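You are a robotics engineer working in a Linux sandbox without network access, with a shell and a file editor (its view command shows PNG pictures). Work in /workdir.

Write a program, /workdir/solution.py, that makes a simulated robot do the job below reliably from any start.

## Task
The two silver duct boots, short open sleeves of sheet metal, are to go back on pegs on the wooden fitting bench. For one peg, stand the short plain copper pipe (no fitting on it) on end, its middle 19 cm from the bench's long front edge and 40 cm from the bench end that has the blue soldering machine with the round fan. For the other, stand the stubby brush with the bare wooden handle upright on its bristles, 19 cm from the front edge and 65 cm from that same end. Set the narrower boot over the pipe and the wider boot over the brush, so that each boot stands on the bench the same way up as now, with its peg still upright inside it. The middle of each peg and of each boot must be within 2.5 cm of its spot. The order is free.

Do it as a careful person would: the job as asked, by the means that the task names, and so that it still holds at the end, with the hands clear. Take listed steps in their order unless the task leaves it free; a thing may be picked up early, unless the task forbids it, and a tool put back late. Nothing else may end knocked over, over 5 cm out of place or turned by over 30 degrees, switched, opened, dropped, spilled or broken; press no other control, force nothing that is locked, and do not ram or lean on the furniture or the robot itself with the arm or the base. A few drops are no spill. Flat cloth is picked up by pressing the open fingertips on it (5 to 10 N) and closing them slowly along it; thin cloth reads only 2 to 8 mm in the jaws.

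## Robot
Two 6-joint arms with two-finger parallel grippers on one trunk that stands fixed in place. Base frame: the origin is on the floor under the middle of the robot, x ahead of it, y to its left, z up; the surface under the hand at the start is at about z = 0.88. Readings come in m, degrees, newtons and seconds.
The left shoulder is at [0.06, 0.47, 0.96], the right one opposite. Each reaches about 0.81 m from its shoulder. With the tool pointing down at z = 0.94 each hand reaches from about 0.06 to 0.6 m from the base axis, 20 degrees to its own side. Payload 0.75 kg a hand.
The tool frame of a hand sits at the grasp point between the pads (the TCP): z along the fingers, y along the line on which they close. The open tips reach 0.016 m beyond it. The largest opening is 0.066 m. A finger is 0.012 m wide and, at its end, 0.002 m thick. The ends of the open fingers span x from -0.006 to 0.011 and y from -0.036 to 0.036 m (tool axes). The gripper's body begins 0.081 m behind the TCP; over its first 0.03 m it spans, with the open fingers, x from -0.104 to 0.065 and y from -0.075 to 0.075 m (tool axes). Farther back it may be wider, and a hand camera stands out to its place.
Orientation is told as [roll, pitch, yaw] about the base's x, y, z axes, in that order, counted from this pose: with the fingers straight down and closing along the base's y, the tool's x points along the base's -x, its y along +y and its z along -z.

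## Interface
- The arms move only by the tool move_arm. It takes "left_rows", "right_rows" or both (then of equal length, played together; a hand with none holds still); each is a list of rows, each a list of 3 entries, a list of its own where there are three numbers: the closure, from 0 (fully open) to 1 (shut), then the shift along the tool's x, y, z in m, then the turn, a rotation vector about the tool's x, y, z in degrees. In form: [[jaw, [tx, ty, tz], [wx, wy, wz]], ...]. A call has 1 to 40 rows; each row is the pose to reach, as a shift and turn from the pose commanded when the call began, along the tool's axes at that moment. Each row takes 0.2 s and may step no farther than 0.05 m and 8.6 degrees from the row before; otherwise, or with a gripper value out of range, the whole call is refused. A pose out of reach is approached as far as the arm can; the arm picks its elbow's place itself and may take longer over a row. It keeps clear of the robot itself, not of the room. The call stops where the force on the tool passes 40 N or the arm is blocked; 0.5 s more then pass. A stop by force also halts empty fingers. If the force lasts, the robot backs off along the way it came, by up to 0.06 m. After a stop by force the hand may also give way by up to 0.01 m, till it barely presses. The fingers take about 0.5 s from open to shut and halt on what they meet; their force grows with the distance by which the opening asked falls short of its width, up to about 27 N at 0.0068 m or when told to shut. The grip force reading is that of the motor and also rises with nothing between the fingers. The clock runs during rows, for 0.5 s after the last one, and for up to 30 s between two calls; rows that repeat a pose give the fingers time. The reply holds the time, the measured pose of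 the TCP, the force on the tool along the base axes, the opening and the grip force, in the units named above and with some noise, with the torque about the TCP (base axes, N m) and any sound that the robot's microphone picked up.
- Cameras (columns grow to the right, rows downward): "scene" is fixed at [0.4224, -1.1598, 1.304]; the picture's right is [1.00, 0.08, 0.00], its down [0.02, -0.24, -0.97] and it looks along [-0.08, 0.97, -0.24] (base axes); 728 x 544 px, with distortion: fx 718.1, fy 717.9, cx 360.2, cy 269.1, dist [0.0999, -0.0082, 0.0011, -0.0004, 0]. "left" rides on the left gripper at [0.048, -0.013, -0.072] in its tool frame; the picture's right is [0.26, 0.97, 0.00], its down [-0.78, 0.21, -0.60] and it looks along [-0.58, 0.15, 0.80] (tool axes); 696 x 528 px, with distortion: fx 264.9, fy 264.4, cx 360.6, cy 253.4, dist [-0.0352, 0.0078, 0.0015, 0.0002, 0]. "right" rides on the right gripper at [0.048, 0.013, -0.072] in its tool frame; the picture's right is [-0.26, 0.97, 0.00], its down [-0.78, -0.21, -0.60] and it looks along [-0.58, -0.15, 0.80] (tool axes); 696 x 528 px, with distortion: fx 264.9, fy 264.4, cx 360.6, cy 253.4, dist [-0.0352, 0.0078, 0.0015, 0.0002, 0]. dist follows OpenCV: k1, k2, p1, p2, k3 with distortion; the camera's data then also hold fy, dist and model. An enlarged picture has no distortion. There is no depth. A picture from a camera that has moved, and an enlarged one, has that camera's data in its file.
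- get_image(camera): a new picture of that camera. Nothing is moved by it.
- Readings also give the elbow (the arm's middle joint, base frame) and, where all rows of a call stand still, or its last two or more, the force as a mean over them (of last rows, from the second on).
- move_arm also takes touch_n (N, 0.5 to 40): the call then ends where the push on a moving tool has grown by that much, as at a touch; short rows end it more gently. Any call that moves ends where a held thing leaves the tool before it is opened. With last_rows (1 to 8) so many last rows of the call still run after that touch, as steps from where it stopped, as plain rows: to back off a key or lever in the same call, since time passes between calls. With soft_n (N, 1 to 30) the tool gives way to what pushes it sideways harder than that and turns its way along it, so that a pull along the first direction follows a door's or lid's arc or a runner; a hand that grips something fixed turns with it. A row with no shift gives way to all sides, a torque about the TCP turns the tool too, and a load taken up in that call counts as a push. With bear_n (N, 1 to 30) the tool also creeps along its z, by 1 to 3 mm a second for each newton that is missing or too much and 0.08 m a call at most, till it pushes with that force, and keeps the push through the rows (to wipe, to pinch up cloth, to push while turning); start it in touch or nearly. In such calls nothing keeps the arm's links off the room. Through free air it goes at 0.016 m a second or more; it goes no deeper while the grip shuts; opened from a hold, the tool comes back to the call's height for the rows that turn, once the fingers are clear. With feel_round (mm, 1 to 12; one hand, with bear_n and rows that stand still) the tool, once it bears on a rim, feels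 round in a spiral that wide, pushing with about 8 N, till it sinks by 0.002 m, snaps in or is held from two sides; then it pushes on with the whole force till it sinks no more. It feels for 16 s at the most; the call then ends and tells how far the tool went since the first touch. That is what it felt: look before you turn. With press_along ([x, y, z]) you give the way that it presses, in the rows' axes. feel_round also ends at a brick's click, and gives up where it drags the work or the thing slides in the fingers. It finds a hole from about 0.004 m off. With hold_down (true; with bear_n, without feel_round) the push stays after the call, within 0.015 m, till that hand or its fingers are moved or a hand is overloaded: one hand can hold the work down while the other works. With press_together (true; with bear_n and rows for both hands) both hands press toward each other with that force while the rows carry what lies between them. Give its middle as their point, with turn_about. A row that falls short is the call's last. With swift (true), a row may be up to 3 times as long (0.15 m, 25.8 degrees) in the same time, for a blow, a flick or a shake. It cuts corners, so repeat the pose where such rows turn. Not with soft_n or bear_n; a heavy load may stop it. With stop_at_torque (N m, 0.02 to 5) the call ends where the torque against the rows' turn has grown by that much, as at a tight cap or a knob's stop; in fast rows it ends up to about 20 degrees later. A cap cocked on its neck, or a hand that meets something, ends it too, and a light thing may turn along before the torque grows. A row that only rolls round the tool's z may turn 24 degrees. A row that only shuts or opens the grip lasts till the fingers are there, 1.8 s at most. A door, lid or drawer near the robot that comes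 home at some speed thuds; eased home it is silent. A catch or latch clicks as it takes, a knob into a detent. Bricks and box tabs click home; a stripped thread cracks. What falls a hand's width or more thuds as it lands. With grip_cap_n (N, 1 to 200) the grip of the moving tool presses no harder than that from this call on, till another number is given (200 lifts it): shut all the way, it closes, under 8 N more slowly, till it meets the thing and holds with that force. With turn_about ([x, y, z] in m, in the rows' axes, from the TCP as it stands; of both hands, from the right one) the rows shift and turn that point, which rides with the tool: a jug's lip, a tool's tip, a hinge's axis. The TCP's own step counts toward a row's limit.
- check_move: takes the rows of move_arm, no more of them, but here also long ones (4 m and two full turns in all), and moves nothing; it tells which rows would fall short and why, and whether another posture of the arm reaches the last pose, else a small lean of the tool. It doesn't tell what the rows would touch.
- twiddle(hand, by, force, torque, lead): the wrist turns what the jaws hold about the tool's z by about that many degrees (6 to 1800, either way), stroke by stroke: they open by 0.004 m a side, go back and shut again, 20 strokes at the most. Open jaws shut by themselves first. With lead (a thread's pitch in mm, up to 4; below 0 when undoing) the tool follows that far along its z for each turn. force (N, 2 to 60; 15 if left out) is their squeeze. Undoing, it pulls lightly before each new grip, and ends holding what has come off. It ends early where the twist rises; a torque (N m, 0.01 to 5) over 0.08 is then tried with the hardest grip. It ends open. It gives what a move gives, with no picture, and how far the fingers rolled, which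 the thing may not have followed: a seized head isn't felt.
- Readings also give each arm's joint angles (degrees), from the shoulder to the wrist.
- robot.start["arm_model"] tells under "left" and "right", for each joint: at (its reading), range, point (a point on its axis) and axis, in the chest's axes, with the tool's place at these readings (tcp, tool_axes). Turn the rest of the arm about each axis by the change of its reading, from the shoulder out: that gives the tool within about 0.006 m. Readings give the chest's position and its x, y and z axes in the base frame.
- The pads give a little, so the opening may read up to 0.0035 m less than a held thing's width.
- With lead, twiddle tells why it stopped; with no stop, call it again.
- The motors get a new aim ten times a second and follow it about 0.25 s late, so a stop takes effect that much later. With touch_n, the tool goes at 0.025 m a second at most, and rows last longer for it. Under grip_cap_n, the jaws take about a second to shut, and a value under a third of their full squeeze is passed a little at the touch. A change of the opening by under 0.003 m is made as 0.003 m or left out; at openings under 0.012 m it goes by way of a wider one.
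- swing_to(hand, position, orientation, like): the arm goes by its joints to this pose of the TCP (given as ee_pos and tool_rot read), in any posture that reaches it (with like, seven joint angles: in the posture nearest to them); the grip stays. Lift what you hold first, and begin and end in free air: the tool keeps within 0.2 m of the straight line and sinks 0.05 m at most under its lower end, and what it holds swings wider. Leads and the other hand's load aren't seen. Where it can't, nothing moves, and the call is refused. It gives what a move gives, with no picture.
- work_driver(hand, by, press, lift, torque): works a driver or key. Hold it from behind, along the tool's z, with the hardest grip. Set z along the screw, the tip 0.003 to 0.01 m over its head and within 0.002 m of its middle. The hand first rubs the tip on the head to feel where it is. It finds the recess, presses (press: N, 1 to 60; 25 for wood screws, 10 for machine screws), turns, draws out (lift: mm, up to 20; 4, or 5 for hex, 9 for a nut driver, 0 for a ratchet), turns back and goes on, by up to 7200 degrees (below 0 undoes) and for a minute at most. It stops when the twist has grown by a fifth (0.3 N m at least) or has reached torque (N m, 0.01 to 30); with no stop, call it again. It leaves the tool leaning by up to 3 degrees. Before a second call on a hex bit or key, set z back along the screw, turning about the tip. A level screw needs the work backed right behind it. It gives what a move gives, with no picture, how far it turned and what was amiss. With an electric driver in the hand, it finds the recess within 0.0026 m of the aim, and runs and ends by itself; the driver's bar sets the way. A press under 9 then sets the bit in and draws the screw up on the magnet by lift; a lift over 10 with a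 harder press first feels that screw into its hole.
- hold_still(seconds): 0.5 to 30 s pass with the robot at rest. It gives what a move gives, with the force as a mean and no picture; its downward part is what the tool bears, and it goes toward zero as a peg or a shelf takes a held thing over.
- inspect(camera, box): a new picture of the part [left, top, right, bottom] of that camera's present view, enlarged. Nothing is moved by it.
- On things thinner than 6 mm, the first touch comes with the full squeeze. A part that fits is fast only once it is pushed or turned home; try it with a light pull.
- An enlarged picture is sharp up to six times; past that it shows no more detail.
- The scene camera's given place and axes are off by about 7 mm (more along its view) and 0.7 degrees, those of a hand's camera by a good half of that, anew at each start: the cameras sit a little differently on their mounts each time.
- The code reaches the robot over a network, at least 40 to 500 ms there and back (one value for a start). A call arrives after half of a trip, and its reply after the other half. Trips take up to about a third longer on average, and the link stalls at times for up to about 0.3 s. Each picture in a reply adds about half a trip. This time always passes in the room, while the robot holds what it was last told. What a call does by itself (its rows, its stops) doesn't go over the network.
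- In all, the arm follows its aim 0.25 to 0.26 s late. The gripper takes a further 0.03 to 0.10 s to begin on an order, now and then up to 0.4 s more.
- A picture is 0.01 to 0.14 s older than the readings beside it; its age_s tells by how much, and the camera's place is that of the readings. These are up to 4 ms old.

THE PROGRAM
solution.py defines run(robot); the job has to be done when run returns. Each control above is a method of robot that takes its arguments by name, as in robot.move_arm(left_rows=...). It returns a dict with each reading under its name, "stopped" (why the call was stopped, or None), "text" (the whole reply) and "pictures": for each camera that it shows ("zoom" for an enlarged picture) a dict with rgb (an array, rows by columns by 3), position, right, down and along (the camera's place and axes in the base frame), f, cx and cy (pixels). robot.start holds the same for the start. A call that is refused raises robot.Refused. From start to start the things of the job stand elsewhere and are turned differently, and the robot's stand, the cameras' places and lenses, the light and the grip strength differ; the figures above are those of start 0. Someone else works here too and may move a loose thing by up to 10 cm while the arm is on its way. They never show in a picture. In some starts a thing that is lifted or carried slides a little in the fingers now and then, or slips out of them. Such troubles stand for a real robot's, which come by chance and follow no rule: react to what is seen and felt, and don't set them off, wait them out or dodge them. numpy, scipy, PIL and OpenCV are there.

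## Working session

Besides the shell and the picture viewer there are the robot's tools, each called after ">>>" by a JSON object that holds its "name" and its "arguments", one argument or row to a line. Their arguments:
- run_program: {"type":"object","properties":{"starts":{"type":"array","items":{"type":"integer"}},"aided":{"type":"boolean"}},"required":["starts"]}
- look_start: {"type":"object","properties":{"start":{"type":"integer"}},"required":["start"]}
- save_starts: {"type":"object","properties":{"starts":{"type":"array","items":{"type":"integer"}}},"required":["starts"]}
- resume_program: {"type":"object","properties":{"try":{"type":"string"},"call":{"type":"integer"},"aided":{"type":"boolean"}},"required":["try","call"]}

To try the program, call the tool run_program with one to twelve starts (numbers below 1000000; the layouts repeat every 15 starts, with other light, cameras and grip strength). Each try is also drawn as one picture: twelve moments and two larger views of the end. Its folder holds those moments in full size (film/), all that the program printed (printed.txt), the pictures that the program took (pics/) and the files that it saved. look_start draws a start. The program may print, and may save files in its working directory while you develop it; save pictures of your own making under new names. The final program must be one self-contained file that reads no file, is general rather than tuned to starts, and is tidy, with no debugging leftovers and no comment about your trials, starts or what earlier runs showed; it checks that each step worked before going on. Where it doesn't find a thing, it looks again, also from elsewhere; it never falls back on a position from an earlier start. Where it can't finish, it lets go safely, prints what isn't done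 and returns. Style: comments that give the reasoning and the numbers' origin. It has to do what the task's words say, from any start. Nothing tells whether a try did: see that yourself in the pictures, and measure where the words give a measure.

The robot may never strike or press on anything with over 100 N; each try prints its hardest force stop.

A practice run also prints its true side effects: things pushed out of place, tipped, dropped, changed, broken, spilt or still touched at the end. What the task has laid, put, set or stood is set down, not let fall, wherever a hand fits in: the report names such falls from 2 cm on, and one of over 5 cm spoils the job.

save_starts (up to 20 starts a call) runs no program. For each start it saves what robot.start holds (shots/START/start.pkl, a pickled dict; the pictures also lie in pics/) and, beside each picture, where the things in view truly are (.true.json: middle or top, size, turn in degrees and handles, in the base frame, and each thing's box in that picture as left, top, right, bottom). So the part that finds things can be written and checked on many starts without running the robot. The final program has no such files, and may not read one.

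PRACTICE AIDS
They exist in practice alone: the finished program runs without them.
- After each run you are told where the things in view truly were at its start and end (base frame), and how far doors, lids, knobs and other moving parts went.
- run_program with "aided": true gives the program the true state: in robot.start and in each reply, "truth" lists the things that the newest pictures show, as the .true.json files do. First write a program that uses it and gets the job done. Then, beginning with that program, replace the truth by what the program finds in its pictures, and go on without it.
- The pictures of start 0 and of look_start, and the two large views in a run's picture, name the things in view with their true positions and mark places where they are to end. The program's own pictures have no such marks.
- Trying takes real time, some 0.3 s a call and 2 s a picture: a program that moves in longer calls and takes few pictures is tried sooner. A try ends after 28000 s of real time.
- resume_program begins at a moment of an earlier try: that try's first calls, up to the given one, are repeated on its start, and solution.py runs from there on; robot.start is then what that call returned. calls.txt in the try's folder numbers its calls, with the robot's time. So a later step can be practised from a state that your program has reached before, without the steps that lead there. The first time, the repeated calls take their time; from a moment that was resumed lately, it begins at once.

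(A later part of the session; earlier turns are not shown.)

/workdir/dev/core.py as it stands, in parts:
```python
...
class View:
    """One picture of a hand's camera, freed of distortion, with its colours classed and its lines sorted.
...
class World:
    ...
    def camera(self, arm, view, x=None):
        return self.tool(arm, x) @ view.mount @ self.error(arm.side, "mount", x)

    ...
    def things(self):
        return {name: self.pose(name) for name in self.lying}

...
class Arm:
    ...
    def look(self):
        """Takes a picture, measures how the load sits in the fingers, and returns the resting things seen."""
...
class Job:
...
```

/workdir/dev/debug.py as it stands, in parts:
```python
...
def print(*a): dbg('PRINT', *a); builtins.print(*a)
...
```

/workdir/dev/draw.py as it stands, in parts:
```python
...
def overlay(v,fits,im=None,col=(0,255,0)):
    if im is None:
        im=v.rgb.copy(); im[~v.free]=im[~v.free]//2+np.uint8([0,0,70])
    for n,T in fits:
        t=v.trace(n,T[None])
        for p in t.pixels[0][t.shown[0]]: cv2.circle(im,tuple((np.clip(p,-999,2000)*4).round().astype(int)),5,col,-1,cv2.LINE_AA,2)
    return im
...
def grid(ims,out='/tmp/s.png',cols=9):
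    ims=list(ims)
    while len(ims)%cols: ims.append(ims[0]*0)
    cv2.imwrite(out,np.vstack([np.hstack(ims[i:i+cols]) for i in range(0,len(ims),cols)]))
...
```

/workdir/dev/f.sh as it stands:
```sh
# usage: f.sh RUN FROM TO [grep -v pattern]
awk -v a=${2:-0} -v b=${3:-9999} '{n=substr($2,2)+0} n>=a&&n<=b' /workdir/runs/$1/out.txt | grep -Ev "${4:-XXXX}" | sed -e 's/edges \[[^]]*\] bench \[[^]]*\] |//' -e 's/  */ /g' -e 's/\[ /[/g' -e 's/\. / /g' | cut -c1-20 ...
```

```bash
cd /workdir/dev; cat src/7_job.py; cat debug.py; cat build.sh
```

```text
# ----------------------------------------------------------------------------------------------- the job

ALLOWED = .025      # from the task
GOOD = .015         # a thing seen farther off is moved again; the rest is kept for the error of seeing
WIDTHS = {"pipe": (.02, .033), "brush": (.017, .035), "narrow": (.0012, .011), "wide": (.0012, .011)}


class Job:
    def __init__(self, robot):
        self.world = World()
        self.arms = [Arm(robot, side, self.world) for side in ("right", "left")]
        self.busy = list(self.arms)     # the arms that are out over the work

    def park(self, arm):
        """High, in front of its own shoulder: out of the other arm's way and clear of the work."""
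        side = np.sign(arm.kinematics.shoulder[1])
        arm.jaw = 0.0
        arm.travel(tool_pose((.3, .42 * side, self.world.level + .28), yaw=-25 * side))

    def use(self, arm=None):
        for other in self.busy:
            if other is not arm:
                self.park(other)
        self.busy = [arm] if arm else []

    def look_at(self, place, yaw=0):
        arm, tool = vantage(self.arms, place, .26, yaw)
        self.use(arm)
        arm.jaw = 0.0
        arm.travel(tool)
        return arm.look()

    def survey(self, near=None):
        """Looks till the bench's edges and all four things are known: near a place first, then all over."""
        def row(x, *ys):
            return [np.array([x, y, self.world.level]) for y in ys]

        # One picture covers 20 cm ahead by 60 cm across; the front row also shows the edges.
        views = [(place, 0) for place in row(.3, -.4) + row(.43, -.3) + row(.29, -.18, .1) + row(.43, .2)]
        least = 0 if min(self.world.edges_seen) else len(views)
        views += [(place, yaw) for yaw in (25, -25) for place in row(.3, .35, -.05, -.5) + row(.5, -.35, 0, .3)]
        if near is not None:
            views = [(near, yaw) for yaw in (0, 50, -50)] + views
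        for count, (place, yaw) in enumerate(views, 1):
            self.look_at(place, yaw=yaw)
            if count >= least and min(self.world.edges_seen) >= 2 and not self.world.missing:
                return
        lost = [WORDS[name] for name in ORDER if name in self.world.missing]
        raise Trouble("could not find " + (" or ".join(lost) or "the bench's edges"))

    def in_place(self, name, within=GOOD):
        world = self.world
        if name in world.missing or world.lying.get(name, True) or level_distance(world.place(name), world.spot(name)) > within:
            return False
        return name not in WALL or self.in_place(PEG_OF[name], within) and self.boot_round(PEG_OF[name]) == name

    def boot_round(self, peg):
        inside = [boot for boot in WALL if boot in self.world.lying
                  and level_distance(self.world.place(boot), self.world.place(peg)) < WALL[boot]]
        return inside[0] if inside else None

    def target(self, name):
        """Where a thing is to go: a peg on its spot, a boot midway between its spot and its peg."""
        spot = self.world.spot(name)
        return (spot + self.world.place(PEG_OF[name])) / 2 if name in WALL else spot

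    def free_places(self, name, start):
        """Bare places, nearest first, that leave a hand's room round both spots and the other things."""
        world = self.world
        places = world.on_bench(np.arange(GIRTH[name] + .03, .3, .02), np.arange(GIRTH[name] + .03, 1, .02))
        room = [level_distance(places, world.spot(boot)) - .07 - GIRTH[boot] for boot in WALL]
        room += [gap(places[:, None] + .01 * UP, other, pose) - .07 for other, pose in world.things.items() if other != name]
        places = places[np.min(room, 0) > GIRTH[name]]
        places = places[world.bare(places, GIRTH[name] + .015)]
        return places[np.argsort(level_distance(places, start))]

    def plan(self, name):
        """The next move toward putting a thing in its place: that thing's own, or that of one in its way."""
        things, place = self.world.things, self.target(name)
        own = best_grasp(self.arms, name, place, things)
        if own.cost < 8:        # roomy enough; a cost of 8 is about two near misses of 7 mm
            return name, place, own
        plans = [(own.cost, name, place, own)]
        for other in things:
            if other != name and other != PEG_OF.get(name):
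                rest = {n: pose for n, pose in things.items() if n != other}
                then = best_grasp(self.arms, name, place, rest).cost
                if then < own.cost - 4:
                    for aside in self.free_places(other, self.world.place(other))[:40:8]:
                        grasp = best_grasp(self.arms, other, aside, things)
                        plans.append((then + 4 + grasp.cost / 2, other, aside, grasp))
        cost, name, place, grasp = min(plans, key=lambda plan: plan[0])
        if grasp.cost >= BARRED:
            raise Trouble(f"found no safe way to move {WORDS[name]}")
        return name, place, grasp

    def look_out(self, arm, planned):
        """Looks, and breaks off if a thing is no longer where the move was planned for. Returns the things seen."""
        seen = arm.look()
        for name in seen:
            if name in planned and apart(self.world.pose(name), planned[name])[0] > .015:
                raise Trouble(f"{WORDS[name]} has been moved")
        return seen

    def take(self, name, grasp):
        """Nears a thing in two stages with a look at each, grips it and checks the grip."""
        arm, world = grasp.arm, self.world
        planned = world.things

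        def tool():
            return world.pose(name) @ inv(planned[name]) @ grasp.tool

        self.use(arm)
        arm.jaw = 0.0
        arm.travel(backed(tool(), HIGH))
        self.look_out(arm, planned)
        if name not in world.missing:
            arm.reach(backed(tool(), HOVER), within=.004)
        if name in world.missing or name not in self.look_out(arm, planned):
            world.missing.add(name)
            raise Trouble(f"{WORDS[name]} is not where it was")
        arm.set_opening(grasp.opening)
        arm.line(backed(tool(), .015), step=.01)
        arm.reach(tool(), step=.005, within=.003)
        if apart(arm.pose, tool())[0] > .007:
            raise Trouble(f"the fingers did not get round {WORDS[name]}")
        held = inv(arm.pose) @ tool() @ grasp.held
        arm.set_opening(0)
        if not WIDTHS[name][0] < arm.opening < WIDTHS[name][1]:
            arm.set_opening(grasp.opening)
            raise Trouble(f"the grip on {WORDS[name]} failed")
        arm.load, arm.held = name, held
        del world.lying[name]

    def set_down(self, arm, place):
        """Carries the load over a place and stands it there, minding how it sits in the fingers on the way down."""
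        name, world = arm.load, self.world
        foot = arm.carried[name][:3, 3]
        lift = lift_for(name, world.things, foot, place)
        arm.line(raised(arm.pose, max(world.level + lift - foot[2], 0)), step=.012)
        planned = world.things
        self.look_out(arm, planned)
        tools, cost = placings(arm, name, arm.held, place, planned)
        cost += np.abs(arm.kinematics.solve(tools) - arm.q).max(-1) / 150
        if cost.min() >= BARRED:
            raise Trouble(f"there is no room to set {WORDS[name]} down")
        tool = tools[np.argmin(cost)]
        if name == "narrow":        # the peg is left 5 mm off the middle, away from the finger inside
            place = place + .005 * unit((tool[:3, 3] - place) * [1, 1, 0])

        def upright(height):
            """The hand's pose, nearest to the planned one, that has the load upright at a height over the place."""
            rot = swung_to((tool @ arm.held)[:3, 2]).T @ tool[:3, :3]
            return frame(rot, place + height * UP - rot @ arm.held[:3, 3])

        arm.travel(upright(lift))
        for height in (lift, .07, .015) if lift > .07 else (lift, .015):
            arm.reach(upright(height), step=.012, within=.004)
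            self.look_out(arm, planned)
            far, angle = apart(arm.pose, upright(height))
            if far > .004 or angle > 2:
                arm.reach(upright(height), within=.004)
        self.touch_down(arm, upright(0))
        self.let_go(arm)

    @staticmethod
    def touch_down(arm, goal):
        """Lowers the hand in steps till the bench holds it up. Friction masks the force, but the lag tells."""
        arm.line(raised(goal, .005), step=.004)
        lag = 0
        for _ in range(8):
            before = arm.pose[2, 3]
            arm.line(raised(goal, before - .003 - goal[2, 3]))
            lag = max(0, lag + .002 - (before - arm.pose[2, 3]))
            if arm.pose[2, 3] < goal[2, 3] - .005 or lag > .0025 and arm.pose[2, 3] < goal[2, 3] + .004:
                return
        raise Trouble(f"{WORDS[arm.load]} does not come down on the bench")

    def let_go(self, arm):
        arm.set_opening(WALL_RELEASE if arm.unload() in WALL else FULL_OPENING)
        self.withdraw(arm)

    def withdraw(self, arm):
        """Draws an empty hand out along its fingers, then up till it is over the tallest thing."""
        if arm.pose[2, 3] < self.world.level + .15:
            arm.line(backed(raised(arm.pose, .005), HOVER), step=.008)
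            arm.line(raised(arm.pose, max(self.world.level + .15 - arm.pose[2, 3], .01)))

    def recover(self, arm, start):
        """After trouble: sets down what the hand still holds on a free place, and brings the hand clear."""
        for attempt in range(3):
            try:
                if not arm.load:
                    return self.withdraw(arm)
                self.set_down(arm, self.free_places(arm.load, start)[4 * attempt])
            except Trouble as trouble:
                print(trouble)

    def confirm(self, name):
        """Looks at a thing, and at the peg in it, from above; searches if any thing is then unaccounted for."""
        world = self.world
        world.missing |= {name} | {peg for peg in BOOT_OF if self.boot_round(peg) == name}
        self.survey(world.place(name))

    def move(self, name, place, grasp):
        start = self.world.place(name)
        try:
            self.take(name, grasp)
            self.set_down(grasp.arm, place)
        except Trouble as trouble:
            print(trouble)
            self.recover(grasp.arm, start)
        self.confirm(name)

    def work(self):
        self.survey()
        for _ in range(16):
            todo = [name for name in ORDER if not self.in_place(name)]
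            if not todo:
                break
            self.move(*self.plan(todo[0]))
        self.use(None)


def run(robot):
    job = Job(robot)
    job.work()
    for name in ORDER:
        if not job.in_place(name, ALLOWED):
            print("Not done:", WORDS[name])

# ================================================================ debug tail (dev only)
import pickle, builtins, traceback, time
_OUT = open('out.txt', 'w'); _LOG = []; _TRUE = {}; _T = [0]
_NAMES={'pipe':'rough pipe end','brush':'paste brush','narrow':'hundred millimetre duct collar','wide':'hundred and fifty millimetre duct collar'}
np.set_printoptions(suppress=True, linewidth=250, precision=1)
def dbg(*a): builtins.print(f"{_T[0]:6.1f} #{len(_LOG)}", *a, file=_OUT, flush=True)
def print(*a): dbg('PRINT', *a); builtins.print(*a)
class _Spy:
    def __init__(s, robot): s.r = robot; s.start = robot.start; s.Refused = robot.Refused; s.note(robot.start)
    def note(s, r):
        _T[0] = r.get('time', _T[0])
        for t in r.get('truth', []):
            for n, f in _NAMES.items():
                if t['name'] == f: _TRUE[n] = t
    def __getattr__(s, k):
        def call(**kw):
            r = getattr(s.r, k)(**kw); _LOG.append((k, kw, r)); s.note(r); return r
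        return call
def _wrap(cls, name, after=None, before=None):
    f = getattr(cls, name); static = isinstance(cls.__dict__[name], staticmethod)
    def g(*a, **k):
        if before: before(*a, **k)
        r = f(*a, **k)
        if after: after(r, *a, **k)
        return r
    setattr(cls, name, staticmethod(g) if static else g)
def _terr(n, pose):
    if n not in _TRUE: return ''
    return f"e{(middle(n, pose) - _TRUE[n]['centre']) * 1000} t{tilt(pose):.0f}/{_TRUE[n]['tilt']}"
def _follow(r, arm, poses):
    far, ang = apart(arm.pose, poses[-1]); rep = _LOG[-1][2]
    dbg('   mv', arm.side[0], len(poses), (arm.pose[:3, 3] * 1000).round(), 'err', (arm.pose - poses[-1])[:3, 3] * 1000, f'{ang:.1f}', 'F', np.round(rep[arm.side + '_contact_force']), 'w', arm.opening)
def _look(r, arm):
    w = arm.world
    dbg(' look', arm.side[0], 'edges', w.edges_seen, 'bench', w.part('bench') * 1000, '|', *[f"{n}{'L' * w.lying[n]} {w.place(n)[:2] * 1000} {_terr(n, w.pose(n))} |" for n in sorted(r)], *[f"HELD {n} {_terr(n, p)} tilt {tilt(p):.1f}" for n, p in arm.carried.items()], *(['MISSING', *w.missing] if w.missing else []))
_wrap(Arm, 'follow', _follow); _SNAP = {}
def _snap(arm):
    w = arm.world
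    _SNAP[len(_LOG)] = dict(x=w.x.copy(), cov=w.cov.copy(), lying=dict(w.lying), missing=set(w.missing), edges=list(w.edges_seen), side=arm.side, load=arm.load, held=arm.held, q=arm.q, reading=arm.reading, opening=arm.opening)
_wrap(Arm, 'look', _look, _snap)
_wrap(Arm, 'set_opening', lambda r, arm, o: dbg('   jaw', o, arm.opening))
_wrap(View, 'find', lambda r, v, n, homes, s: dbg(f'      fit {n} n={homes.size // 16} m{r.merit:.2f} q{r.quality:.2f} s{r.share:.2f} t{r.tint:.2f} tilt{tilt(r.pose):.0f}', (middle(n, r.pose) * 1000).round()))
_wrap(World, 'update', lambda r, w, m: r or dbg('      gate rejects', m.__qualname__.split('.')[1]))
_wrap(Job, 'plan', lambda r, j, n: dbg('PLAN', n, '->', r[0], (r[1] * 1000).round(), f'cost {r[2].cost:.1f}', r[2].arm.side, 'open', r[2].opening, 'q', r[2].arm.kinematics.solve(r[2].tool).round(), f'lean {180 - tilt(r[2].tool):.0f}'))
for _n in ('set_down', 'touch_down', 'let_go', 'survey', 'park'):
    _wrap(Job, _n, before=lambda *a, _n=_n, **k: dbg('STEP', _n))
_run = run
def run(robot):
    spy = _Spy(robot); t = time.process_time()
    try: _run(spy)
    except Exception: dbg('CRASH', traceback.format_exc()); raise
    finally:
        dbg('END cpu', round(time.process_time() - t))
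        if not hasattr(robot, 'replay'): pickle.dump((robot.start, _LOG, _SNAP), open('log.pkl', 'wb'))
cd /workdir/dev; cat src/*.py > core.py
if [ "$1" = final ]; then cp core.py ../solution.py; else cat core.py debug.py > ../solution.py; fi
```

```bash
cd /workdir; free -m; cat /sys/fs/cgroup/memory.max /sys/fs/cgroup/memory.events /sys/fs/cgroup/memory.peak 2>/dev/null; nproc; dmesg 2>/dev/null | tail -n 5; ls -la runs/007_start0 runs/007_start1; du -sh runs; df -h /workdir | tail -n 1
```

```text
               total        used        free      shared  buff/cache   available
Mem:            3984         329        3693          13         171        3655
Swap:              0           0           0
2
runs/007_start0:
total 1396
drwxr-xr-x  4 agent agent    4096 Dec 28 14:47 .
drwxr-xr-x 20 agent agent    4096 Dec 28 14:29 ..
-rw-r--r--  1 agent agent     962 Jan  1  1970 calls.txt
drwxr-xr-x  2 agent agent    4096 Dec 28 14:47 film
-rw-r--r--  1 agent agent 1323919 Jan  1  1970 film.png
-rw-r--r--  1 agent agent    8713 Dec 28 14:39 out.txt
drwxr-xr-x  2 agent agent    4096 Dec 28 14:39 pics
-rw-r--r--  1 agent agent       0 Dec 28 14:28 printed.txt
-rw-r--r--  1 agent agent   65792 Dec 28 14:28 solution.py

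runs/007_start1:
total 1420
drwxr-xr-x  4 agent agent    4096 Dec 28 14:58 .
drwxr-xr-x 20 agent agent    4096 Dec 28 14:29 ..
-rw-r--r--  1 agent agent    3027 Jan  1  1970 calls.txt
drwxr-xr-x  2 agent agent    4096 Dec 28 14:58 film
-rw-r--r--  1 agent agent 1326164 Jan  1  1970 film.png
-rw-r--r--  1 agent agent   24716 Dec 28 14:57 out.txt
drwxr-xr-x  2 agent agent    4096 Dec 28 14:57 pics
-rw-r--r--  1 agent agent      47 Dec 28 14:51 printed.txt
-rw-r--r--  1 agent agent   65792 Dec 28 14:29 solution.py
1.1G	runs
/dev/vda        252G  3.1G   79G   4% /
```

```bash
cd /workdir; sh dev/f.sh 007_start1 0 999 ' mv | fit ' | cut -c1-260 | tail -n 75
```

```text
 51.3 #22 jaw 0 0.0219
 51.3 #22 STEP set_down
 53.4 #24 look l HELD brush e[-0.3 -2.5 -3.6] t1/1 tilt 0.8
 91.7 #27 look l HELD brush e[1.2 -0.6 -3.5] t2/0 tilt 1.7
 107.2 #31 look l HELD brush e[1.8 -1.4 -3.1] t0/2 tilt 0.5
 107.2 #31 STEP touch_down
 142.7 #34 STEP let_go
 145.1 #35 jaw 0.066 0.0655
 149.6 #37 STEP survey
 151.7 #39 look l brush [386.4 67.7] e[0.4 -0.3 -4.3] t0/0 | pipeL [354.2 -181.3] e[-0.8 -1.3 -4.3] t90/90 |
 151.7 #39 PLAN pipe -> pipe [389 -185 875.] cost 0.9 right open 0.066 q [36 32 79 14 90 33.] lean 25
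 151.7 #39 STEP park
 162.1 #42 look r narrow [336.3 -371 ] e[0.3 -3 -4.5] t0/0 | pipeL [354.7 -181.4] e[-0.3 -1.4 -4 ] t90/90 |
 166.2 #45 look r pipeL [354.9 -181.4] e[-0.1 -1.4 -3.9] t90/90 |
 168.7 #46 jaw 0.066 0.066
 173.8 #49 jaw 0 0.0271
 173.8 #49 STEP set_down
 175.5 #51 look r HELD pipe e[0.9 -2.2 -3.7] t90/90 tilt 89.9
 184.5 #54 look r narrow [333.7 -370.2] e[-2.3 -2.2 -4.1] t0/0 | HELD pipe e[-4.1 -0.9 -1.2] t1/1 tilt 1.2
 187.5 #56 look r narrow [333.2 -370 ] e[-2.8 -2 -4.2] t0/0 | HELD pipe e[-3.2 -0.9 -3.3] t0/1 tilt 0.3
 187.5 #56 STEP touch_down
 194.4 #60 STEP let_go
 196.8 #61 jaw 0.066 0.066
 201.1 #63 STEP survey
 206.2 #65 look r brush [384.9 67.3] e[-1.1 -0.7 -4 ] t0/0 | narrow [333.1 -370.6] e[-2.9 -2.6 -4.5] t0/0 | pipe [390.6 -184.6] e[-2.4 -1.6 -4.5] t0/0 |
 206.2 #65 PLAN narrow -> narrow [389 -184 876.] cost 2.0 right open 0.03 q [30 -20 132 0 53 -0.] lean 15
 210.9 #67 look r narrow [333.9 -370 ] e[-2.1 -2 -4.3] t0/0 |
 214.2 #69 look r narrow [334.3 -369.9] e[-1.7 -1.9 -4.2] t0/0 |
 216.9 #70 jaw 0.03 0.03
 222.0 #73 jaw 0 0.0032
 222.0 #73 STEP set_down
 225.7 #75 look r brush [385.4 68.3] e[-0.6 0.3 -3.7] t0/0 | pipe [391.8 -183.7] e[-1.2 -0.7 -4.2] t0/0 | HELD narrow e[0.1 -1.7 -3.5] t2/1 tilt 2.2
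 225.7 #75 PRINT there is no room to set the narrower boot down
 225.7 #75 STEP set_down
 228.7 #77 look r brush [385.4 68.4] e[-0.6 0.4 -3.8] t0/0 | pipe [391.9 -183.6] e[-1.1 -0.6 -4.3] t0/0 | HELD narrow e[-0.9 -1.1 -2.7] t2/1 tilt 1.5
 235.5 #80 look r brush [385.4 68.6] e[-0.6 0.6 -3.7] t0/0 | HELD narrow e[-0.8 -1.8 -2.8] t0/1 tilt 0.3
 238.8 #82 look r brush [385.4 68.7] e[-0.6 0.7 -3.6] t0/0 | HELD narrow e[-1.3 -1.8 -2.7] t0/1 tilt 0.2
 238.8 #82 STEP touch_down
 246.1 #86 STEP let_go
 248.4 #87 jaw 0.015 0.015
 252.7 #89 STEP survey
 255.2 #91 look r narrow [283.3 -330.3] e[-1.7 -0.3 -4.3] t0/0 |
 255.2 #91 PLAN narrow -> narrow [390 -183 876.] cost 2.0 right open 0.03 q [42 -26 137 1 54 -3.] lean 15
 259.9 #93 look r narrow [284 -331.3] e[-1 -1.3 -4.9] t0/0 | pipe [392.5 -184.9] e[-0.5 -1.9 -4.9] t0/0 |
 262.8 #95 look r narrow [284.3 -331.6] e[-0.7 -1.6 -4.8] t0/0 | pipe [392.7 -184.9] e[-0.3 -1.9 -4.8] t0/0 |
 266.2 #96 jaw 0.03 0.0298
 271.3 #99 jaw 0 0.0067
 271.3 #99 STEP set_down
 274.9 #101 look r HELD narrow e[-1 -1.3 -3.3] t2/2 tilt 2.4
 280.9 #104 look r brush [385.5 68.1] e[-0.5 0.1 -3.7] t0/0 | wide [305.7 312.3] e[-3.3 2.3 -4.2] t0/0 | HELD narrow e[-0.6 -0.4 -4.3] t0/1 tilt 0.5
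 285.0 #106 look r brush [385.4 68.3] e[-0.6 0.3 -3.4] t0/0 | wide [305.6 311.9] e[-3.4 1.9 -3.9] t0/0 | HELD narrow e[0.1 -1.4 -4.8] t2/1 tilt 1.6
 290.4 #109 look r HELD narrow e[0.3 -2.1 -4.4] t0/2 tilt 0.3
 290.4 #109 STEP touch_down
 300.2 #114 STEP let_go
 302.9 #115 jaw 0.015 0.0145
 307.0 #117 STEP survey
 310.5 #119 look r brush [385.5 68.2] e[-0.5 0.2 -3.4] t0/0 | narrow [387.4 -177.6] e[-0.6 -0.6 -3.9] t0/0 | pipe [392 -184.6] e[-1 -1.6 -3.9] t0/0 |
 310.5 #119 PLAN wide -> wide [386 68 876.] cost 0.3 left open 0.03 q [18 -11 123 0 69 3.] lean 0
 310.5 #119 STEP park
 318.8 #122 look l wide [307.2 309.7] e[-1.8 -0.3 -4 ] t0/0 |
 321.6 #124 look l wide [307.9 309.3] e[-1.1 -0.7 -4.1] t0/0 |
 324.2 #125 jaw 0.03 0.0295
 329.6 #128 jaw 0 0.0032
 329.6 #128 STEP set_down
 332.7 #130 look l HELD wide e[-1.2 -2.2 -1.6] t2/1 tilt 2.0
 339.1 #133 look l HELD wide e[-0.7 -1.8 -2.7] t0/1 tilt 0.5 MISSING brush
 345.3 #136 look l HELD wide e[-0.1 -1.3 -2.8] t0/1 tilt 0.2 MISSING brush
 351.9 #139 look l brush [387 66.8] e[1 -1.2 -3.6] t0/0 | HELD wide e[0 -1.2 -2.3] t0/1 tilt 0.2
 351.9 #139 STEP touch_down
 359.1 #143 STEP let_go
 361.3 #144 jaw 0.015 0.0151
 365.5 #146 STEP survey
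 367.8 #148 look l brush [387 67.] e[1 -1 -3.6] t0/0 | narrow [388.6 -178.9] e[0.6 -1.9 -4.1] t0/0 | wide [386.5 67.7] e[-0.5 -1.3 -4.1] t0/0 |
 367.8 #148 STEP park
 374.0 #149 END cpu 151
```

```bash
cd /workdir
grep -n "PRINT" runs/007_start2/out.txt; n=$(grep -n "slipped" runs/007_start2/out.txt | head -1 | cut -d: -f1); sed -n "$((n-14)),$((n+22))p" runs/007_start2/out.txt | cut -c1-220; tail -n1 runs/007_start{2,11}/out.txt; sh dev/f.sh 007_start1 130 139 ' mv ' | cut -c1-200; ls runs/007_start1/pics | tail -n 22
```

```text
102: 168.8 #52 PRINT the copper pipe slipped out of the fingers
 119.0 #42  look r edges [3, 3] bench [ 199.5 -589.4  880.4   -0.9] | narrow [ 307.8 -393.1] e[-0.2 -4.1  0.4] t0/0 | pipeL [ 355.  -181.7] e[ 0.  -1.7  0.9] t90/90 |
 151.9 #43    mv r 4 [ 393. -181.  933.] err [ 0.6  0.4 -8.1] 1.5 F [20. 13.  1.] w 0.066
 153.7 #44    mv r 2 [ 391. -182.  941.] err [-1.3  0.2 -0.1] 0.2 F [20. 12.  2.] w 0.066
 153.7 #45       fit pipe n=1 m0.58 q0.79 s0.98 t0.82 tilt89 [ 357. -182.  895.]
 153.7 #45  look r edges [3, 3] bench [ 200.  -589.4  880.1   -0.6] | pipeL [ 355.5 -181.7] e[ 0.5 -1.7  0.6] t90/90 |
 156.4 #46    jaw 0.066 0.066
 158.4 #47    mv r 4 [ 379. -182.  915.] err [-1.1 -0.3  1.3] 0.6 F [18. 12. -0.] w 0.066
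 160.6 #48    mv r 5 [ 373. -182.  902.] err [-0.8  0.1  2.1] 0.6 F [9. 5. 4.] w 0.066
 162.8 #49    jaw 0 0.0271
 162.8 #49 STEP set_down
 164.7 #50    mv r 4 [ 371. -182.  930.] err [-1.1 -0.3 -3.2] 0.3 F [-1. -0. -9.] w 0.0271
 164.7 #51       fit pipe n=1 m0.50 q0.77 s0.76 t0.85 tilt90 [ 355. -183.  923.]
 164.7 #51       fit pipe n=400 m0.50 q0.78 s0.76 t0.84 tilt89 [ 354. -183.  923.]
 164.7 #51  look r edges [3, 3] bench [ 200.  -589.4  880.1   -0.6] | HELD pipe e[ 1.3 -1.2  0.4] t90/90 tilt 89.8
 168.8 #52 PRINT the copper pipe slipped out of the fingers
 171.5 #53    mv r 8 [ 376. -191.  996.] err [ 0.3  0.2 -7.5] 0.8 F [-15. -13.  -6.] w 0.0
 173.4 #54    mv r 3 [ 376. -191. 1026.] err [ 0.2  0.3 -3.9] 0.4 F [-17. -13.  -7.] w 0.0
 173.4 #54 STEP survey
 175.8 #55    mv r 6 [ 351. -203. 1133.] err [ 2.1  1.1 -7.5] 1.5 F [15. 13. 12.] w 0.0658
 175.8 #56       fit pipe n=1 m0.43 q0.64 s0.99 t0.61 tilt91 [ 348. -199.  899.]
 175.8 #56       fit narrow n=1 m0.42 q0.62 s0.99 t0.91 tilt0 [ 307. -397.  922.]
 175.8 #56       fit brush n=1 m0.19 q0.44 s0.70 t0.87 tilt1 [392.  66. 912.]
 175.8 #56  look r edges [3, 4] bench [ 198.9 -589.5  879.7   -3.1] | brush [393.2  55.9] e[ 2.2 -6.1  0.2] t0/0 | narrow [ 307.8 -393.9] e[-0.2 -4.9 -0.3] t0/0 | pipeL [ 350.3 -199.1] e[ 1.3 -3.1  0.2] t90/90 |
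 175.8 #56 PLAN pipe -> pipe [ 390. -190.  880.] cost 0.9 right open 0.066 q [34. 29. 83. 14. 89. 32.] lean 25
 180.3 #57    mv r 8 [ 410. -199.  995.] err [-0.2  0.5  5.1] 0.7 F [-18. -10.  -7.] w 0.0658
 180.3 #58       fit pipe n=1 m0.54 q0.74 s0.98 t0.76 tilt90 [ 352. -199.  894.]
 180.3 #58       fit narrow n=1 m0.24 q0.61 s0.35 t0.55 tilt1 [ 306. -398.  922.]
 180.3 #58  look r edges [3, 4] bench [ 199.  -590.   879.5   -3. ] | narrow [ 307.9 -394.3] e[-0.1 -5.3 -0.5] t0/0 | pipeL [ 351.  -199.1] e[ 2.  -3.1 -0. ] t90/90 |
 183.9 #59    mv r 4 [ 390. -199.  934.] err [ 1.6  0.5 -6. ] 0.4 F [17. 10.  0.] w 0.0658
 185.5 #60    mv r 2 [ 388. -199.  939.] err [-0.   0.1 -1.1] 0.2 F [16. 10. -1.] w 0.0658
 185.5 #61       fit pipe n=1 m0.57 q0.79 s0.94 t0.84 tilt90 [ 351. -199.  894.]
 185.5 #61  look r edges [3, 4] bench [ 199.1 -589.9  879.4   -2.9] | pipeL [ 351.2 -198.9] e[ 2.2 -2.9 -0.1] t90/90 |
 188.3 #62    jaw 0.066 0.0658
 190.2 #63    mv r 4 [ 375. -198.  914.] err [-0.   1.   0.7] 0.1 F [17. 11. -0.] w 0.0658
 192.3 #64    mv r 5 [ 369. -199.  899.] err [-0.4 -0.  -0.2] 0.1 F [17. 10. -2.] w 0.0658
 194.5 #65    jaw 0 0.0271
 194.5 #65 STEP set_down
==> runs/007_start2/out.txt <==
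 360.7 #139 END cpu 156

==> runs/007_start11/out.txt <==
 271.3 #126 END cpu 167
 332.7 #130 fit wide n=1 m0.08 q0.40 s0.30 t0.78 tilt7 [312 309 1030.]
 332.7 #130 fit wide n=400 m0.23 q0.64 s0.30 t0.78 tilt2 [325 310 1030.]
 332.7 #130 look l HELD wide e[-1.2 -2.2 -1.6] t2/1 tilt 2.0
 339.1 #133 fit wide n=1 m0.25 q0.65 s0.31 t0.78 tilt0 [385 66 1030.]
 339.1 #133 fit wide n=400 m0.24 q0.65 s0.31 t0.78 tilt0 [385 66 1030.]
 339.1 #133 fit brush n=1 m0.13 q0.42 s0.99 t0.32 tilt0 [387 66 914.]
 339.1 #133 fit brush n=84 m0.13 q0.42 s0.99 t0.35 tilt0 [386 66 915.]
 339.1 #133 fit brush n=1200 m0.05 q0.31 s0.78 t0.49 tilt89 [361 83 872.]
 339.1 #133 look l HELD wide e[-0.7 -1.8 -2.7] t0/1 tilt 0.5 MISSING brush
 345.3 #136 fit wide n=1 m0.26 q0.67 s0.31 t0.78 tilt0 [387 68 991.]
 345.3 #136 fit wide n=400 m0.25 q0.67 s0.31 t0.61 tilt0 [387 68 991.]
 345.3 #136 fit brush n=1 m0.07 q0.34 s0.99 t0.39 tilt0 [386 66 916.]
 345.3 #136 fit brush n=102 m0.08 q0.35 s0.99 t0.39 tilt0 [387 66 916.]
 345.3 #136 fit brush n=1200 m0.02 q0.25 s0.51 t0.69 tilt91 [318 88 901.]
 345.3 #136 look l HELD wide e[-0.1 -1.3 -2.8] t0/1 tilt 0.2 MISSING brush
 351.9 #139 fit wide n=1 m0.25 q0.68 s0.27 t0.78 tilt0 [386 67 936.]
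 351.9 #139 fit wide n=400 m0.23 q0.63 s0.28 t0.78 tilt0 [386 68 935.]
 351.9 #139 fit brush n=1 m0.23 q0.46 s0.80 t0.71 tilt1 [386 66 918.]
 351.9 #139 look l brush [387 66.8] e[1 -1.2 -3.6] t0/0 | HELD wide e[0 -1.2 -2.3] t0/1 tilt 0.2
 351.9 #139 STEP touch_down
129_right.json
129_right.png
131_right.json
131_right.png
134_right.json
134_right.png
146_right.json
146_right.png
149_left.json
149_left.png
151_left.json
151_left.png
158_left.json
158_left.png
161_left.json
161_left.png
165_left.json
165_left.png
168_left.json
168_left.png
178_left.json
178_left.png
```

```bash
cd /workdir/dev; cat draw.py offline.py data.py f.sh sheet.py
```

```text
from vision import *
def overlay(v,fits,im=None,col=(0,255,0)):
    if im is None:
        im=v.rgb.copy(); im[~v.free]=im[~v.free]//2+np.uint8([0,0,70])
    for n,T in fits:
        t=v.trace(n,T[None])
        for p in t.pixels[0][t.shown[0]]: cv2.circle(im,tuple((np.clip(p,-999,2000)*4).round().astype(int)),5,col,-1,cv2.LINE_AA,2)
    return im
def crop(v,n,T,im,size=200):
    t=v.trace(n,T[None]); p=np.clip(t.pixels[0],0,v.size); c=(p.min(0)+p.max(0))/2; w=max((p.max(0)-p.min(0)).max()*.62,30)
    k=size/(2*w); return cv2.warpAffine(im,np.array([[k,0,size/2-k*c[0]],[0,k,size/2-k*c[1]]]),(size,size),flags=cv2.INTER_CUBIC)
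def shot(v,n,T,label='',size=200,others=()):
    t=v.trace(n,T[None]); p=np.clip(t.pixels[0],0,v.size); c=(p.min(0)+p.max(0))/2; w=max((p.max(0)-p.min(0)).max()*.65,30)
    k=size/(2*w); im=v.rgb.copy(); im[~v.free]=im[~v.free]//2+np.uint8([0,0,70])
    im=cv2.warpAffine(im,np.array([[k,0,size/2-k*c[0]],[0,k,size/2-k*c[1]]]),(size,size),flags=cv2.INTER_CUBIC)
    for P,col in [(o,(255,0,255)) for o in others]+[(T,(0,255,0))]:
        t=v.trace(n,P[None])
        for p in t.pixels[0][t.shown[0]]: cv2.circle(im,tuple((((p-c)*k+size/2)*4).round().astype(int)),4,col,-1,cv2.LINE_AA,2)
    im=im[...,::-1].copy()
    for i,l in enumerate(label.split('\n')):
        cv2.putText(im,l,(2,12+13*i),0,.42,(0,0,0),3);cv2.putText(im,l,(2,12+13*i),0,.42,(255,255,255),1)
    return im
def grid(ims,out='/tmp/s.png',cols=9):
    ims=list(ims)
    while len(ims)%cols: ims.append(ims[0]*0)
    cv2.imwrite(out,np.vstack([np.hstack(ims[i:i+cols]) for i in range(0,len(ims),cols)]))
def scatter(x,y,xr,yr,size=(280,230),c=None):
    im=np.full((size[1],size[0],3),255,np.uint8)
    f=lambda a,b:(int((a-xr[0])/(xr[1]-xr[0])*size[0]),int((yr[1]-b)/(yr[1]-yr[0])*size[1]))
    for g in range(int(np.ceil(yr[0])),int(yr[1])+1): cv2.line(im,f(xr[0],g),f(xr[1],g),(0,0,0) if g==0 else (210,210,210))
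    cv2.line(im,f(0,yr[0]),f(0,yr[1]),(0,0,0)); cv2.rectangle(im,(0,0),(size[0]-1,size[1]-1),(0,0,0))
    for i,(a,b) in enumerate(zip(x,y)):
        k=i/len(x) if c is None else c[i]; cv2.circle(im,f(a,b),2,(255*(1-k),0,255*k),-1)
    return im
import pickle,time,json,glob
from core import *
np.set_printoptions(suppress=True,linewidth=200,precision=1)
from data import CORNER,NAMES,tpose
class R: pass
def setup(s):
    r=R(); r.start=pickle.load(open(f'/workdir/shots/{s}/start.pkl','rb'))
    j=Job(r); w=j.world; w.reset('bench',(*CORNER[s],0),(.01,)*4)
    for f in glob.glob(f'/workdir/shots/{s}/pics/*.true.json'):
        d=json.load(open(f)); d=d if isinstance(d,list) else d.get('things',d)
        for t in d:
            for n,full in NAMES.items():
                if t['name']==full: w.put(n,tpose(n,t))
    w.bare=lambda p,r: np.ones(len(p),bool)
    return j,w
"""dev: load recorded pictures with truth"""
import pickle,numpy as np,sys,glob
sys.path.insert(0,'/workdir/dev')
from motion import *
NAMES={'pipe':'rough pipe end','brush':'paste brush','narrow':'hundred millimetre duct collar','wide':'hundred and fifty millimetre duct collar'}
H={'pipe':.11,'brush':.085,'narrow':.09,'wide':.09}
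CORNER={}
for l,(x,y) in enumerate([(.25,-.58),(.2,-.58),(.2,-.58),(.25,-.58),(.2,-.58),(.25,-.58),(.2,-.53),(.2,-.63),(.25,-.53),(.25,-.63),(.2,-.58),(.25,-.58),(.2,-.58),(.25,-.58),(.2,-.58)]): CORNER[l]=np.array([x,y,.88])
def tpose(n,t):
    R=np.eye(3)
    if t['tilt']>45: R=turn(UP,t['yaw']-90)@turn([0,1,0],90)
    return frame(R,np.array(t['centre'])-R[:,2]*H[n]/2)
def load(run):
    s=int(run.split('start')[-1]); L=pickle.load(open(run+'/log.pkl','rb')); out=[]; tr={}
    def note(r):
        for t in r.get('truth',[]):
            for n,f in NAMES.items():
                if t['name']==f: tr[n]=t
    note(L[0][1])
    for e in L:
        if e[0]=='pic':
            note(e[4])
            if e[1]!='scene':
                r=e[5]
                out.append(dict(start=s,side=e[1],tag=e[2],tool=e[3],pic=e[4]['pictures'][e[1]],width=r[e[1]+'_grip_width'],q=r[e[1]+'_joint angles'],truth={n:tpose(n,t) for n,t in tr.items()},tilt={n:t['tilt'] for n,t in tr.items()},corner=CORNER[s%15]))
    return out
def all_aided():
    return [load(r) for r in ['/workdir/runs/004_start1']+sorted(glob.glob('/workdir/runs/005_start*'))]
# usage: f.sh RUN FROM TO [grep -v pattern]
awk -v a=${2:-0} -v b=${3:-9999} '{n=substr($2,2)+0} n>=a&&n<=b' /workdir/runs/$1/out.txt | grep -Ev "${4:-XXXX}" | sed -e 's/edges \[[^]]*\] bench \[[^]]*\] |//' -e 's/  */ /g' -e 's/\[ /[/g' -e 's/\. / /g' | cut -c1-200
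import pickle,sys,numpy as np,cv2
def sheet(items,out,cols=4,scale=0.7):
    ims=[]
    for tag,rgb in items:
        im=cv2.resize(rgb,(int(696*scale),int(528*scale)),interpolation=cv2.INTER_AREA)[...,::-1].copy()
        cv2.putText(im,tag,(5,18),0,0.55,(0,0,0),3);cv2.putText(im,tag,(5,18),0,0.55,(0,255,0),1); ims.append(im)
    while len(ims)%cols: ims.append(ims[0]*0)
    cv2.imwrite(out,np.vstack([np.hstack(ims[i:i+cols]) for i in range(0,len(ims),cols)]))
if __name__=='__main__':
    L=pickle.load(open(sys.argv[1]+'/log.pkl','rb'))
    it=[(e[1]+' '+e[2],e[4]['pictures'][e[1]]['rgb']) for e in L if e[0]=='pic' and any(k in e[2] for k in sys.argv[2].split(','))]
    sheet(it,'/tmp/s.png')
```

```bash
cd /workdir/dev; sed -i 's/^from vision import \*/from core import */' draw.py; cat > snap.py <<'E'
"""dev: rebuild world/arm/view at a recorded look"""
import pickle,time
from core import *
from draw import *
np.set_printoptions(suppress=True,linewidth=200,precision=2)
NAMES={'pipe':'rough pipe end','brush':'paste brush','narrow':'hundred millimetre duct collar','wide':'hundred and fifty millimetre duct collar'}
class R: pass
_c={}
def load(run):
    if run not in _c: _c.clear(); _c[run]=pickle.load(open(f'/workdir/runs/{run}/log.pkl','rb'))
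    return _c[run]
def at(run,n):
    """n = the #number printed on the look line"""
    start,LOG,SNAP=load(run); s=SNAP[n-1]; rep=LOG[n-1][2]
    r=R(); r.start=start; r.get_image=lambda camera: rep
    j=Job(r); w=j.world; w.x,w.cov,w.lying,w.missing,w.edges_seen=s['x'].copy(),s['cov'].copy(),dict(s['lying']),set(s['missing']),list(s['edges'])
    a=[a for a in j.arms if a.side==s['side']][0]
    a.load,a.held,a.q,a.reading,a.opening=s['load'],s['held'],s['q'],s['reading'],s['opening']
    return j,w,a,rep
def view_at(run,n):
    j,w,a,rep=at(run,n); v=View(rep['pictures'][a.side],a.reading,a.opening); v.pose=w.camera(a,v); v.things={**w.things,**a.carried}
    return j,w,a,v
def pics(run,ns,out='/tmp/s.png',cols=3,scale=1,over=True):
    ims=[]
    for n in ns:
        j,w,a,v=view_at(run,n); im=overlay(v,list(v.things.items())) if over else v.rgb.copy()
        im=cv2.resize(im,None,fx=scale,fy=scale,interpolation=cv2.INTER_AREA)[...,::-1].copy()
        cv2.putText(im,f'{run} #{n}',(5,18),0,.55,(0,0,0),3);cv2.putText(im,f'{run} #{n}',(5,18),0,.55,(0,255,255),1); ims.append(im)
    grid(ims,out,min(cols,len(ims)))
if __name__=='__main__':
    import sys; pics(sys.argv[1],[int(n) for n in sys.argv[2].split(',')],over=len(sys.argv)<4)
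E
python3 snap.py 007_start1 133,136,139 x; python3 - <<'E'
import sys; sys.path.insert(0,'/workdir/dev')
from snap import *
import resource
print(resource.getrusage(0).ru_maxrss/1e3)
for n in (3,39,133,139):
    try: j,w,a,rep=at('007_start1',n)
    except KeyError: continue
    t=time.process_time(); a.look(); print(n,time.process_time()-t,resource.getrusage(0).ru_maxrss/1e3)
E
```

```text
92.56Traceback (most recent call last):
  File "/workdir/dev/snap.py", line 31, in <module>
    import sys; pics(sys.argv[1],[int(n) for n in sys.argv[2].split(',')],over=len(sys.argv)<4)
                ~~~~^^^^^^^^^^^^^^^^^^^^^^^^^^^^^^^^^^^^^^^^^^^^^^^^^^^^^^^^^^^^^^^^^^^^^^^^^^^
  File "/workdir/dev/snap.py", line 26, in pics
    j,w,a,v=view_at(run,n); im=overlay(v,list(v.things.items())) if over else v.rgb.copy()
            ~~~~~~~^^^^^^^
  File "/workdir/dev/snap.py", line 21, in view_at
    j,w,a,rep=at(run,n); v=View(rep['pictures'][a.side],a.reading,a.opening); v.pose=w.camera(a,v); v.things={**w.things,**a.carried}
              ~~^^^^^^^
  File "/workdir/dev/snap.py", line 14, in at
    start,LOG,SNAP=load(run); s=SNAP[n-1]; rep=LOG[n-1][2]
                   ~~~~^^^^^
  File "/workdir/dev/snap.py", line 10, in load
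    if run not in _c: _c.clear(); _c[run]=pickle.load(open(f'/workdir/runs/{run}/log.pkl','rb'))
                                                      ~~~~^^^^^^^^^^^^^^^^^^^^^^^^^^^^^^^^^^^^^
FileNotFoundError: [Errno 2] No such file or directory: '/workdir/runs/007_start1/log.pkl'
Traceback (most recent call last):
  File "<stdin>", line 6, in <module>
  File "/workdir/dev/snap.py", line 14, in at
    start,LOG,SNAP=load(run); s=SNAP[n-1]; rep=LOG[n-1][2]
                   ~~~~^^^^^
  File "/workdir/dev/snap.py", line 10, in load
    if run not in _c: _c.clear(); _c[run]=pickle.load(open(f'/workdir/runs/{run}/log.pkl','rb'))
                                                      ~~~~^^^^^^^^^^^^^^^^^^^^^^^^^^^^^^^^^^^^^
FileNotFoundError: [Errno 2] No such file or directory: '/workdir/runs/007_start1/log.pkl'
```

View /tmp/s.png

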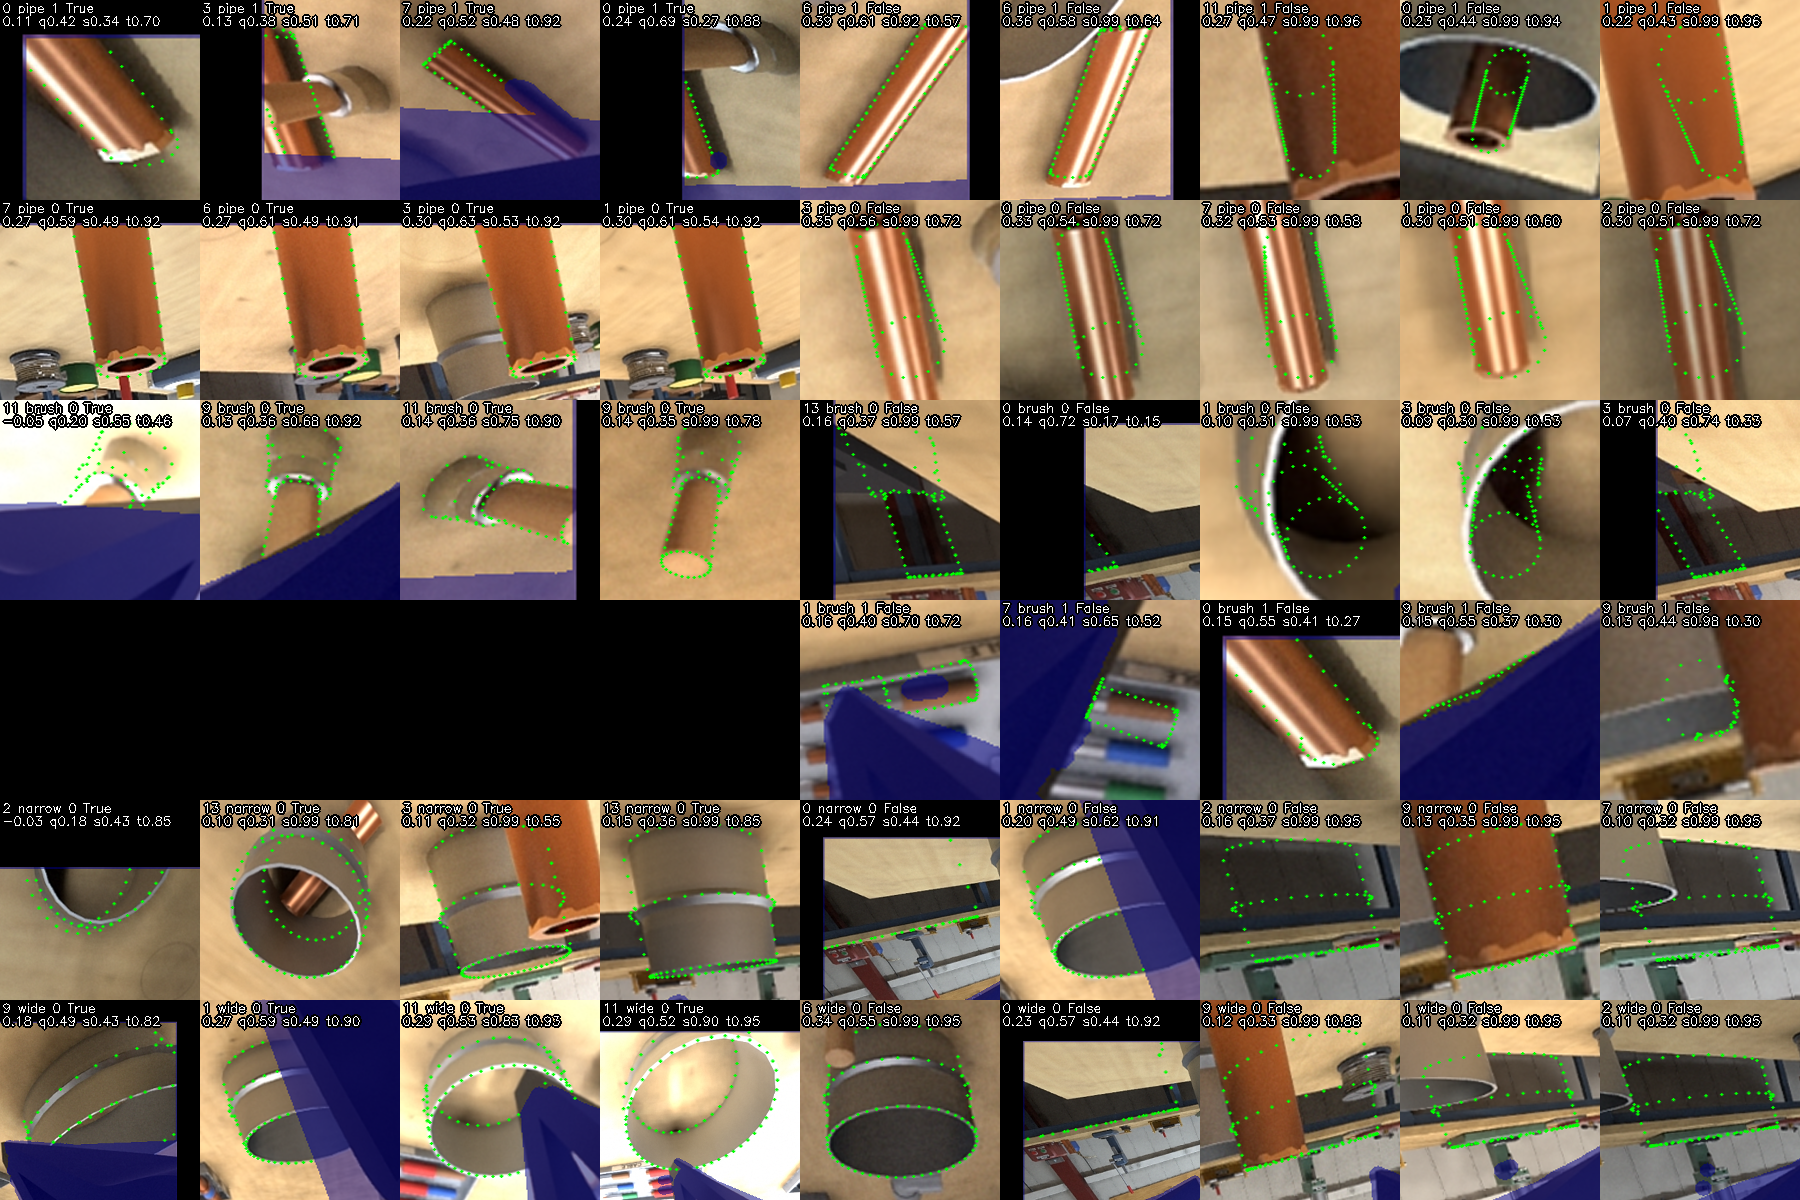

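```bash
cd /workdir; ls -la runs/*/log.pkl | cut -c24-; ls runs/007_start1/pics | grep -c png; grep -c get_image runs/007_start1/calls.txt; ls runs/007_start1/pics | grep png | head -n 12; grep get_image runs/007_start1/calls.txt | head; cat runs/007_start1/pics/129_right.json | head -c 700; cp runs/007_start1/pics/*168_left.png /tmp/a.png
```

```text
t  6861088 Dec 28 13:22 runs/002_start1/log.pkl
t  8310146 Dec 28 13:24 runs/003_start8/log.pkl
t 77794273 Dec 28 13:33 runs/004_start1/log.pkl
t 68576601 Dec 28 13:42 runs/005_start0/log.pkl
t 68562828 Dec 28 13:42 runs/005_start11/log.pkl
t 68577968 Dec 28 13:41 runs/005_start13/log.pkl
t 68553886 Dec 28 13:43 runs/005_start2/log.pkl
t 68587246 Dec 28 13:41 runs/005_start3/log.pkl
t 68582653 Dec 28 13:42 runs/005_start6/log.pkl
t 68629338 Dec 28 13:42 runs/005_start7/log.pkl
t 68562061 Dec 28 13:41 runs/005_start9/log.pkl
41
38
000_left.png
000_right.png
000_scene.png
004_right.png
007_right.png
010_right.png
014_left.png
017_left.png
020_left.png
022_left.png
033_left.png
037_left.png
3 8.1 s get_image
5 13.5 s get_image
7 18.6 s get_image
10 28.5 s get_image
12 31.7 s get_image
14 37.3 s get_image
16 40.4 s get_image
24 57.4 s get_image
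27 92.1 s get_image
31 137.5 s get_image
{"position": [0.2986, -0.1741, 1.149], "right": [-0.4249, 0.8964, 0.1271], "down": [0.6103, 0.1799, 0.7714], "along": [0.6686, 0.4053, -0.6234], "f": 264.9, "cx": 360.6, "cy": 253.4, "fy": 264.4, "dist": [-0.0352, 0.0078, 0.0015, 0.0002, 0], "model": "radial", "age_s": 0.023}
```

```bash
cd /workdir/runs/007_start1/pics; python3 - <<'E'
import cv2,numpy as np,glob
f=sorted(glob.glob('*_left.png'))[-5:]+sorted(glob.glob('*_right.png'))[-4:-1]
print(f)
ims=[cv2.resize(cv2.imread(x),None,fx=.72,fy=.72,interpolation=cv2.INTER_AREA) for x in f]
cv2.imwrite('/tmp/s.png',np.vstack([np.hstack(ims[:4]),np.hstack(ims[4:])]))
E
```

```text
['158_left.png', '161_left.png', '165_left.png', '168_left.png', '178_left.png', '129_right.png', '131_right.png', '134_right.png']
```

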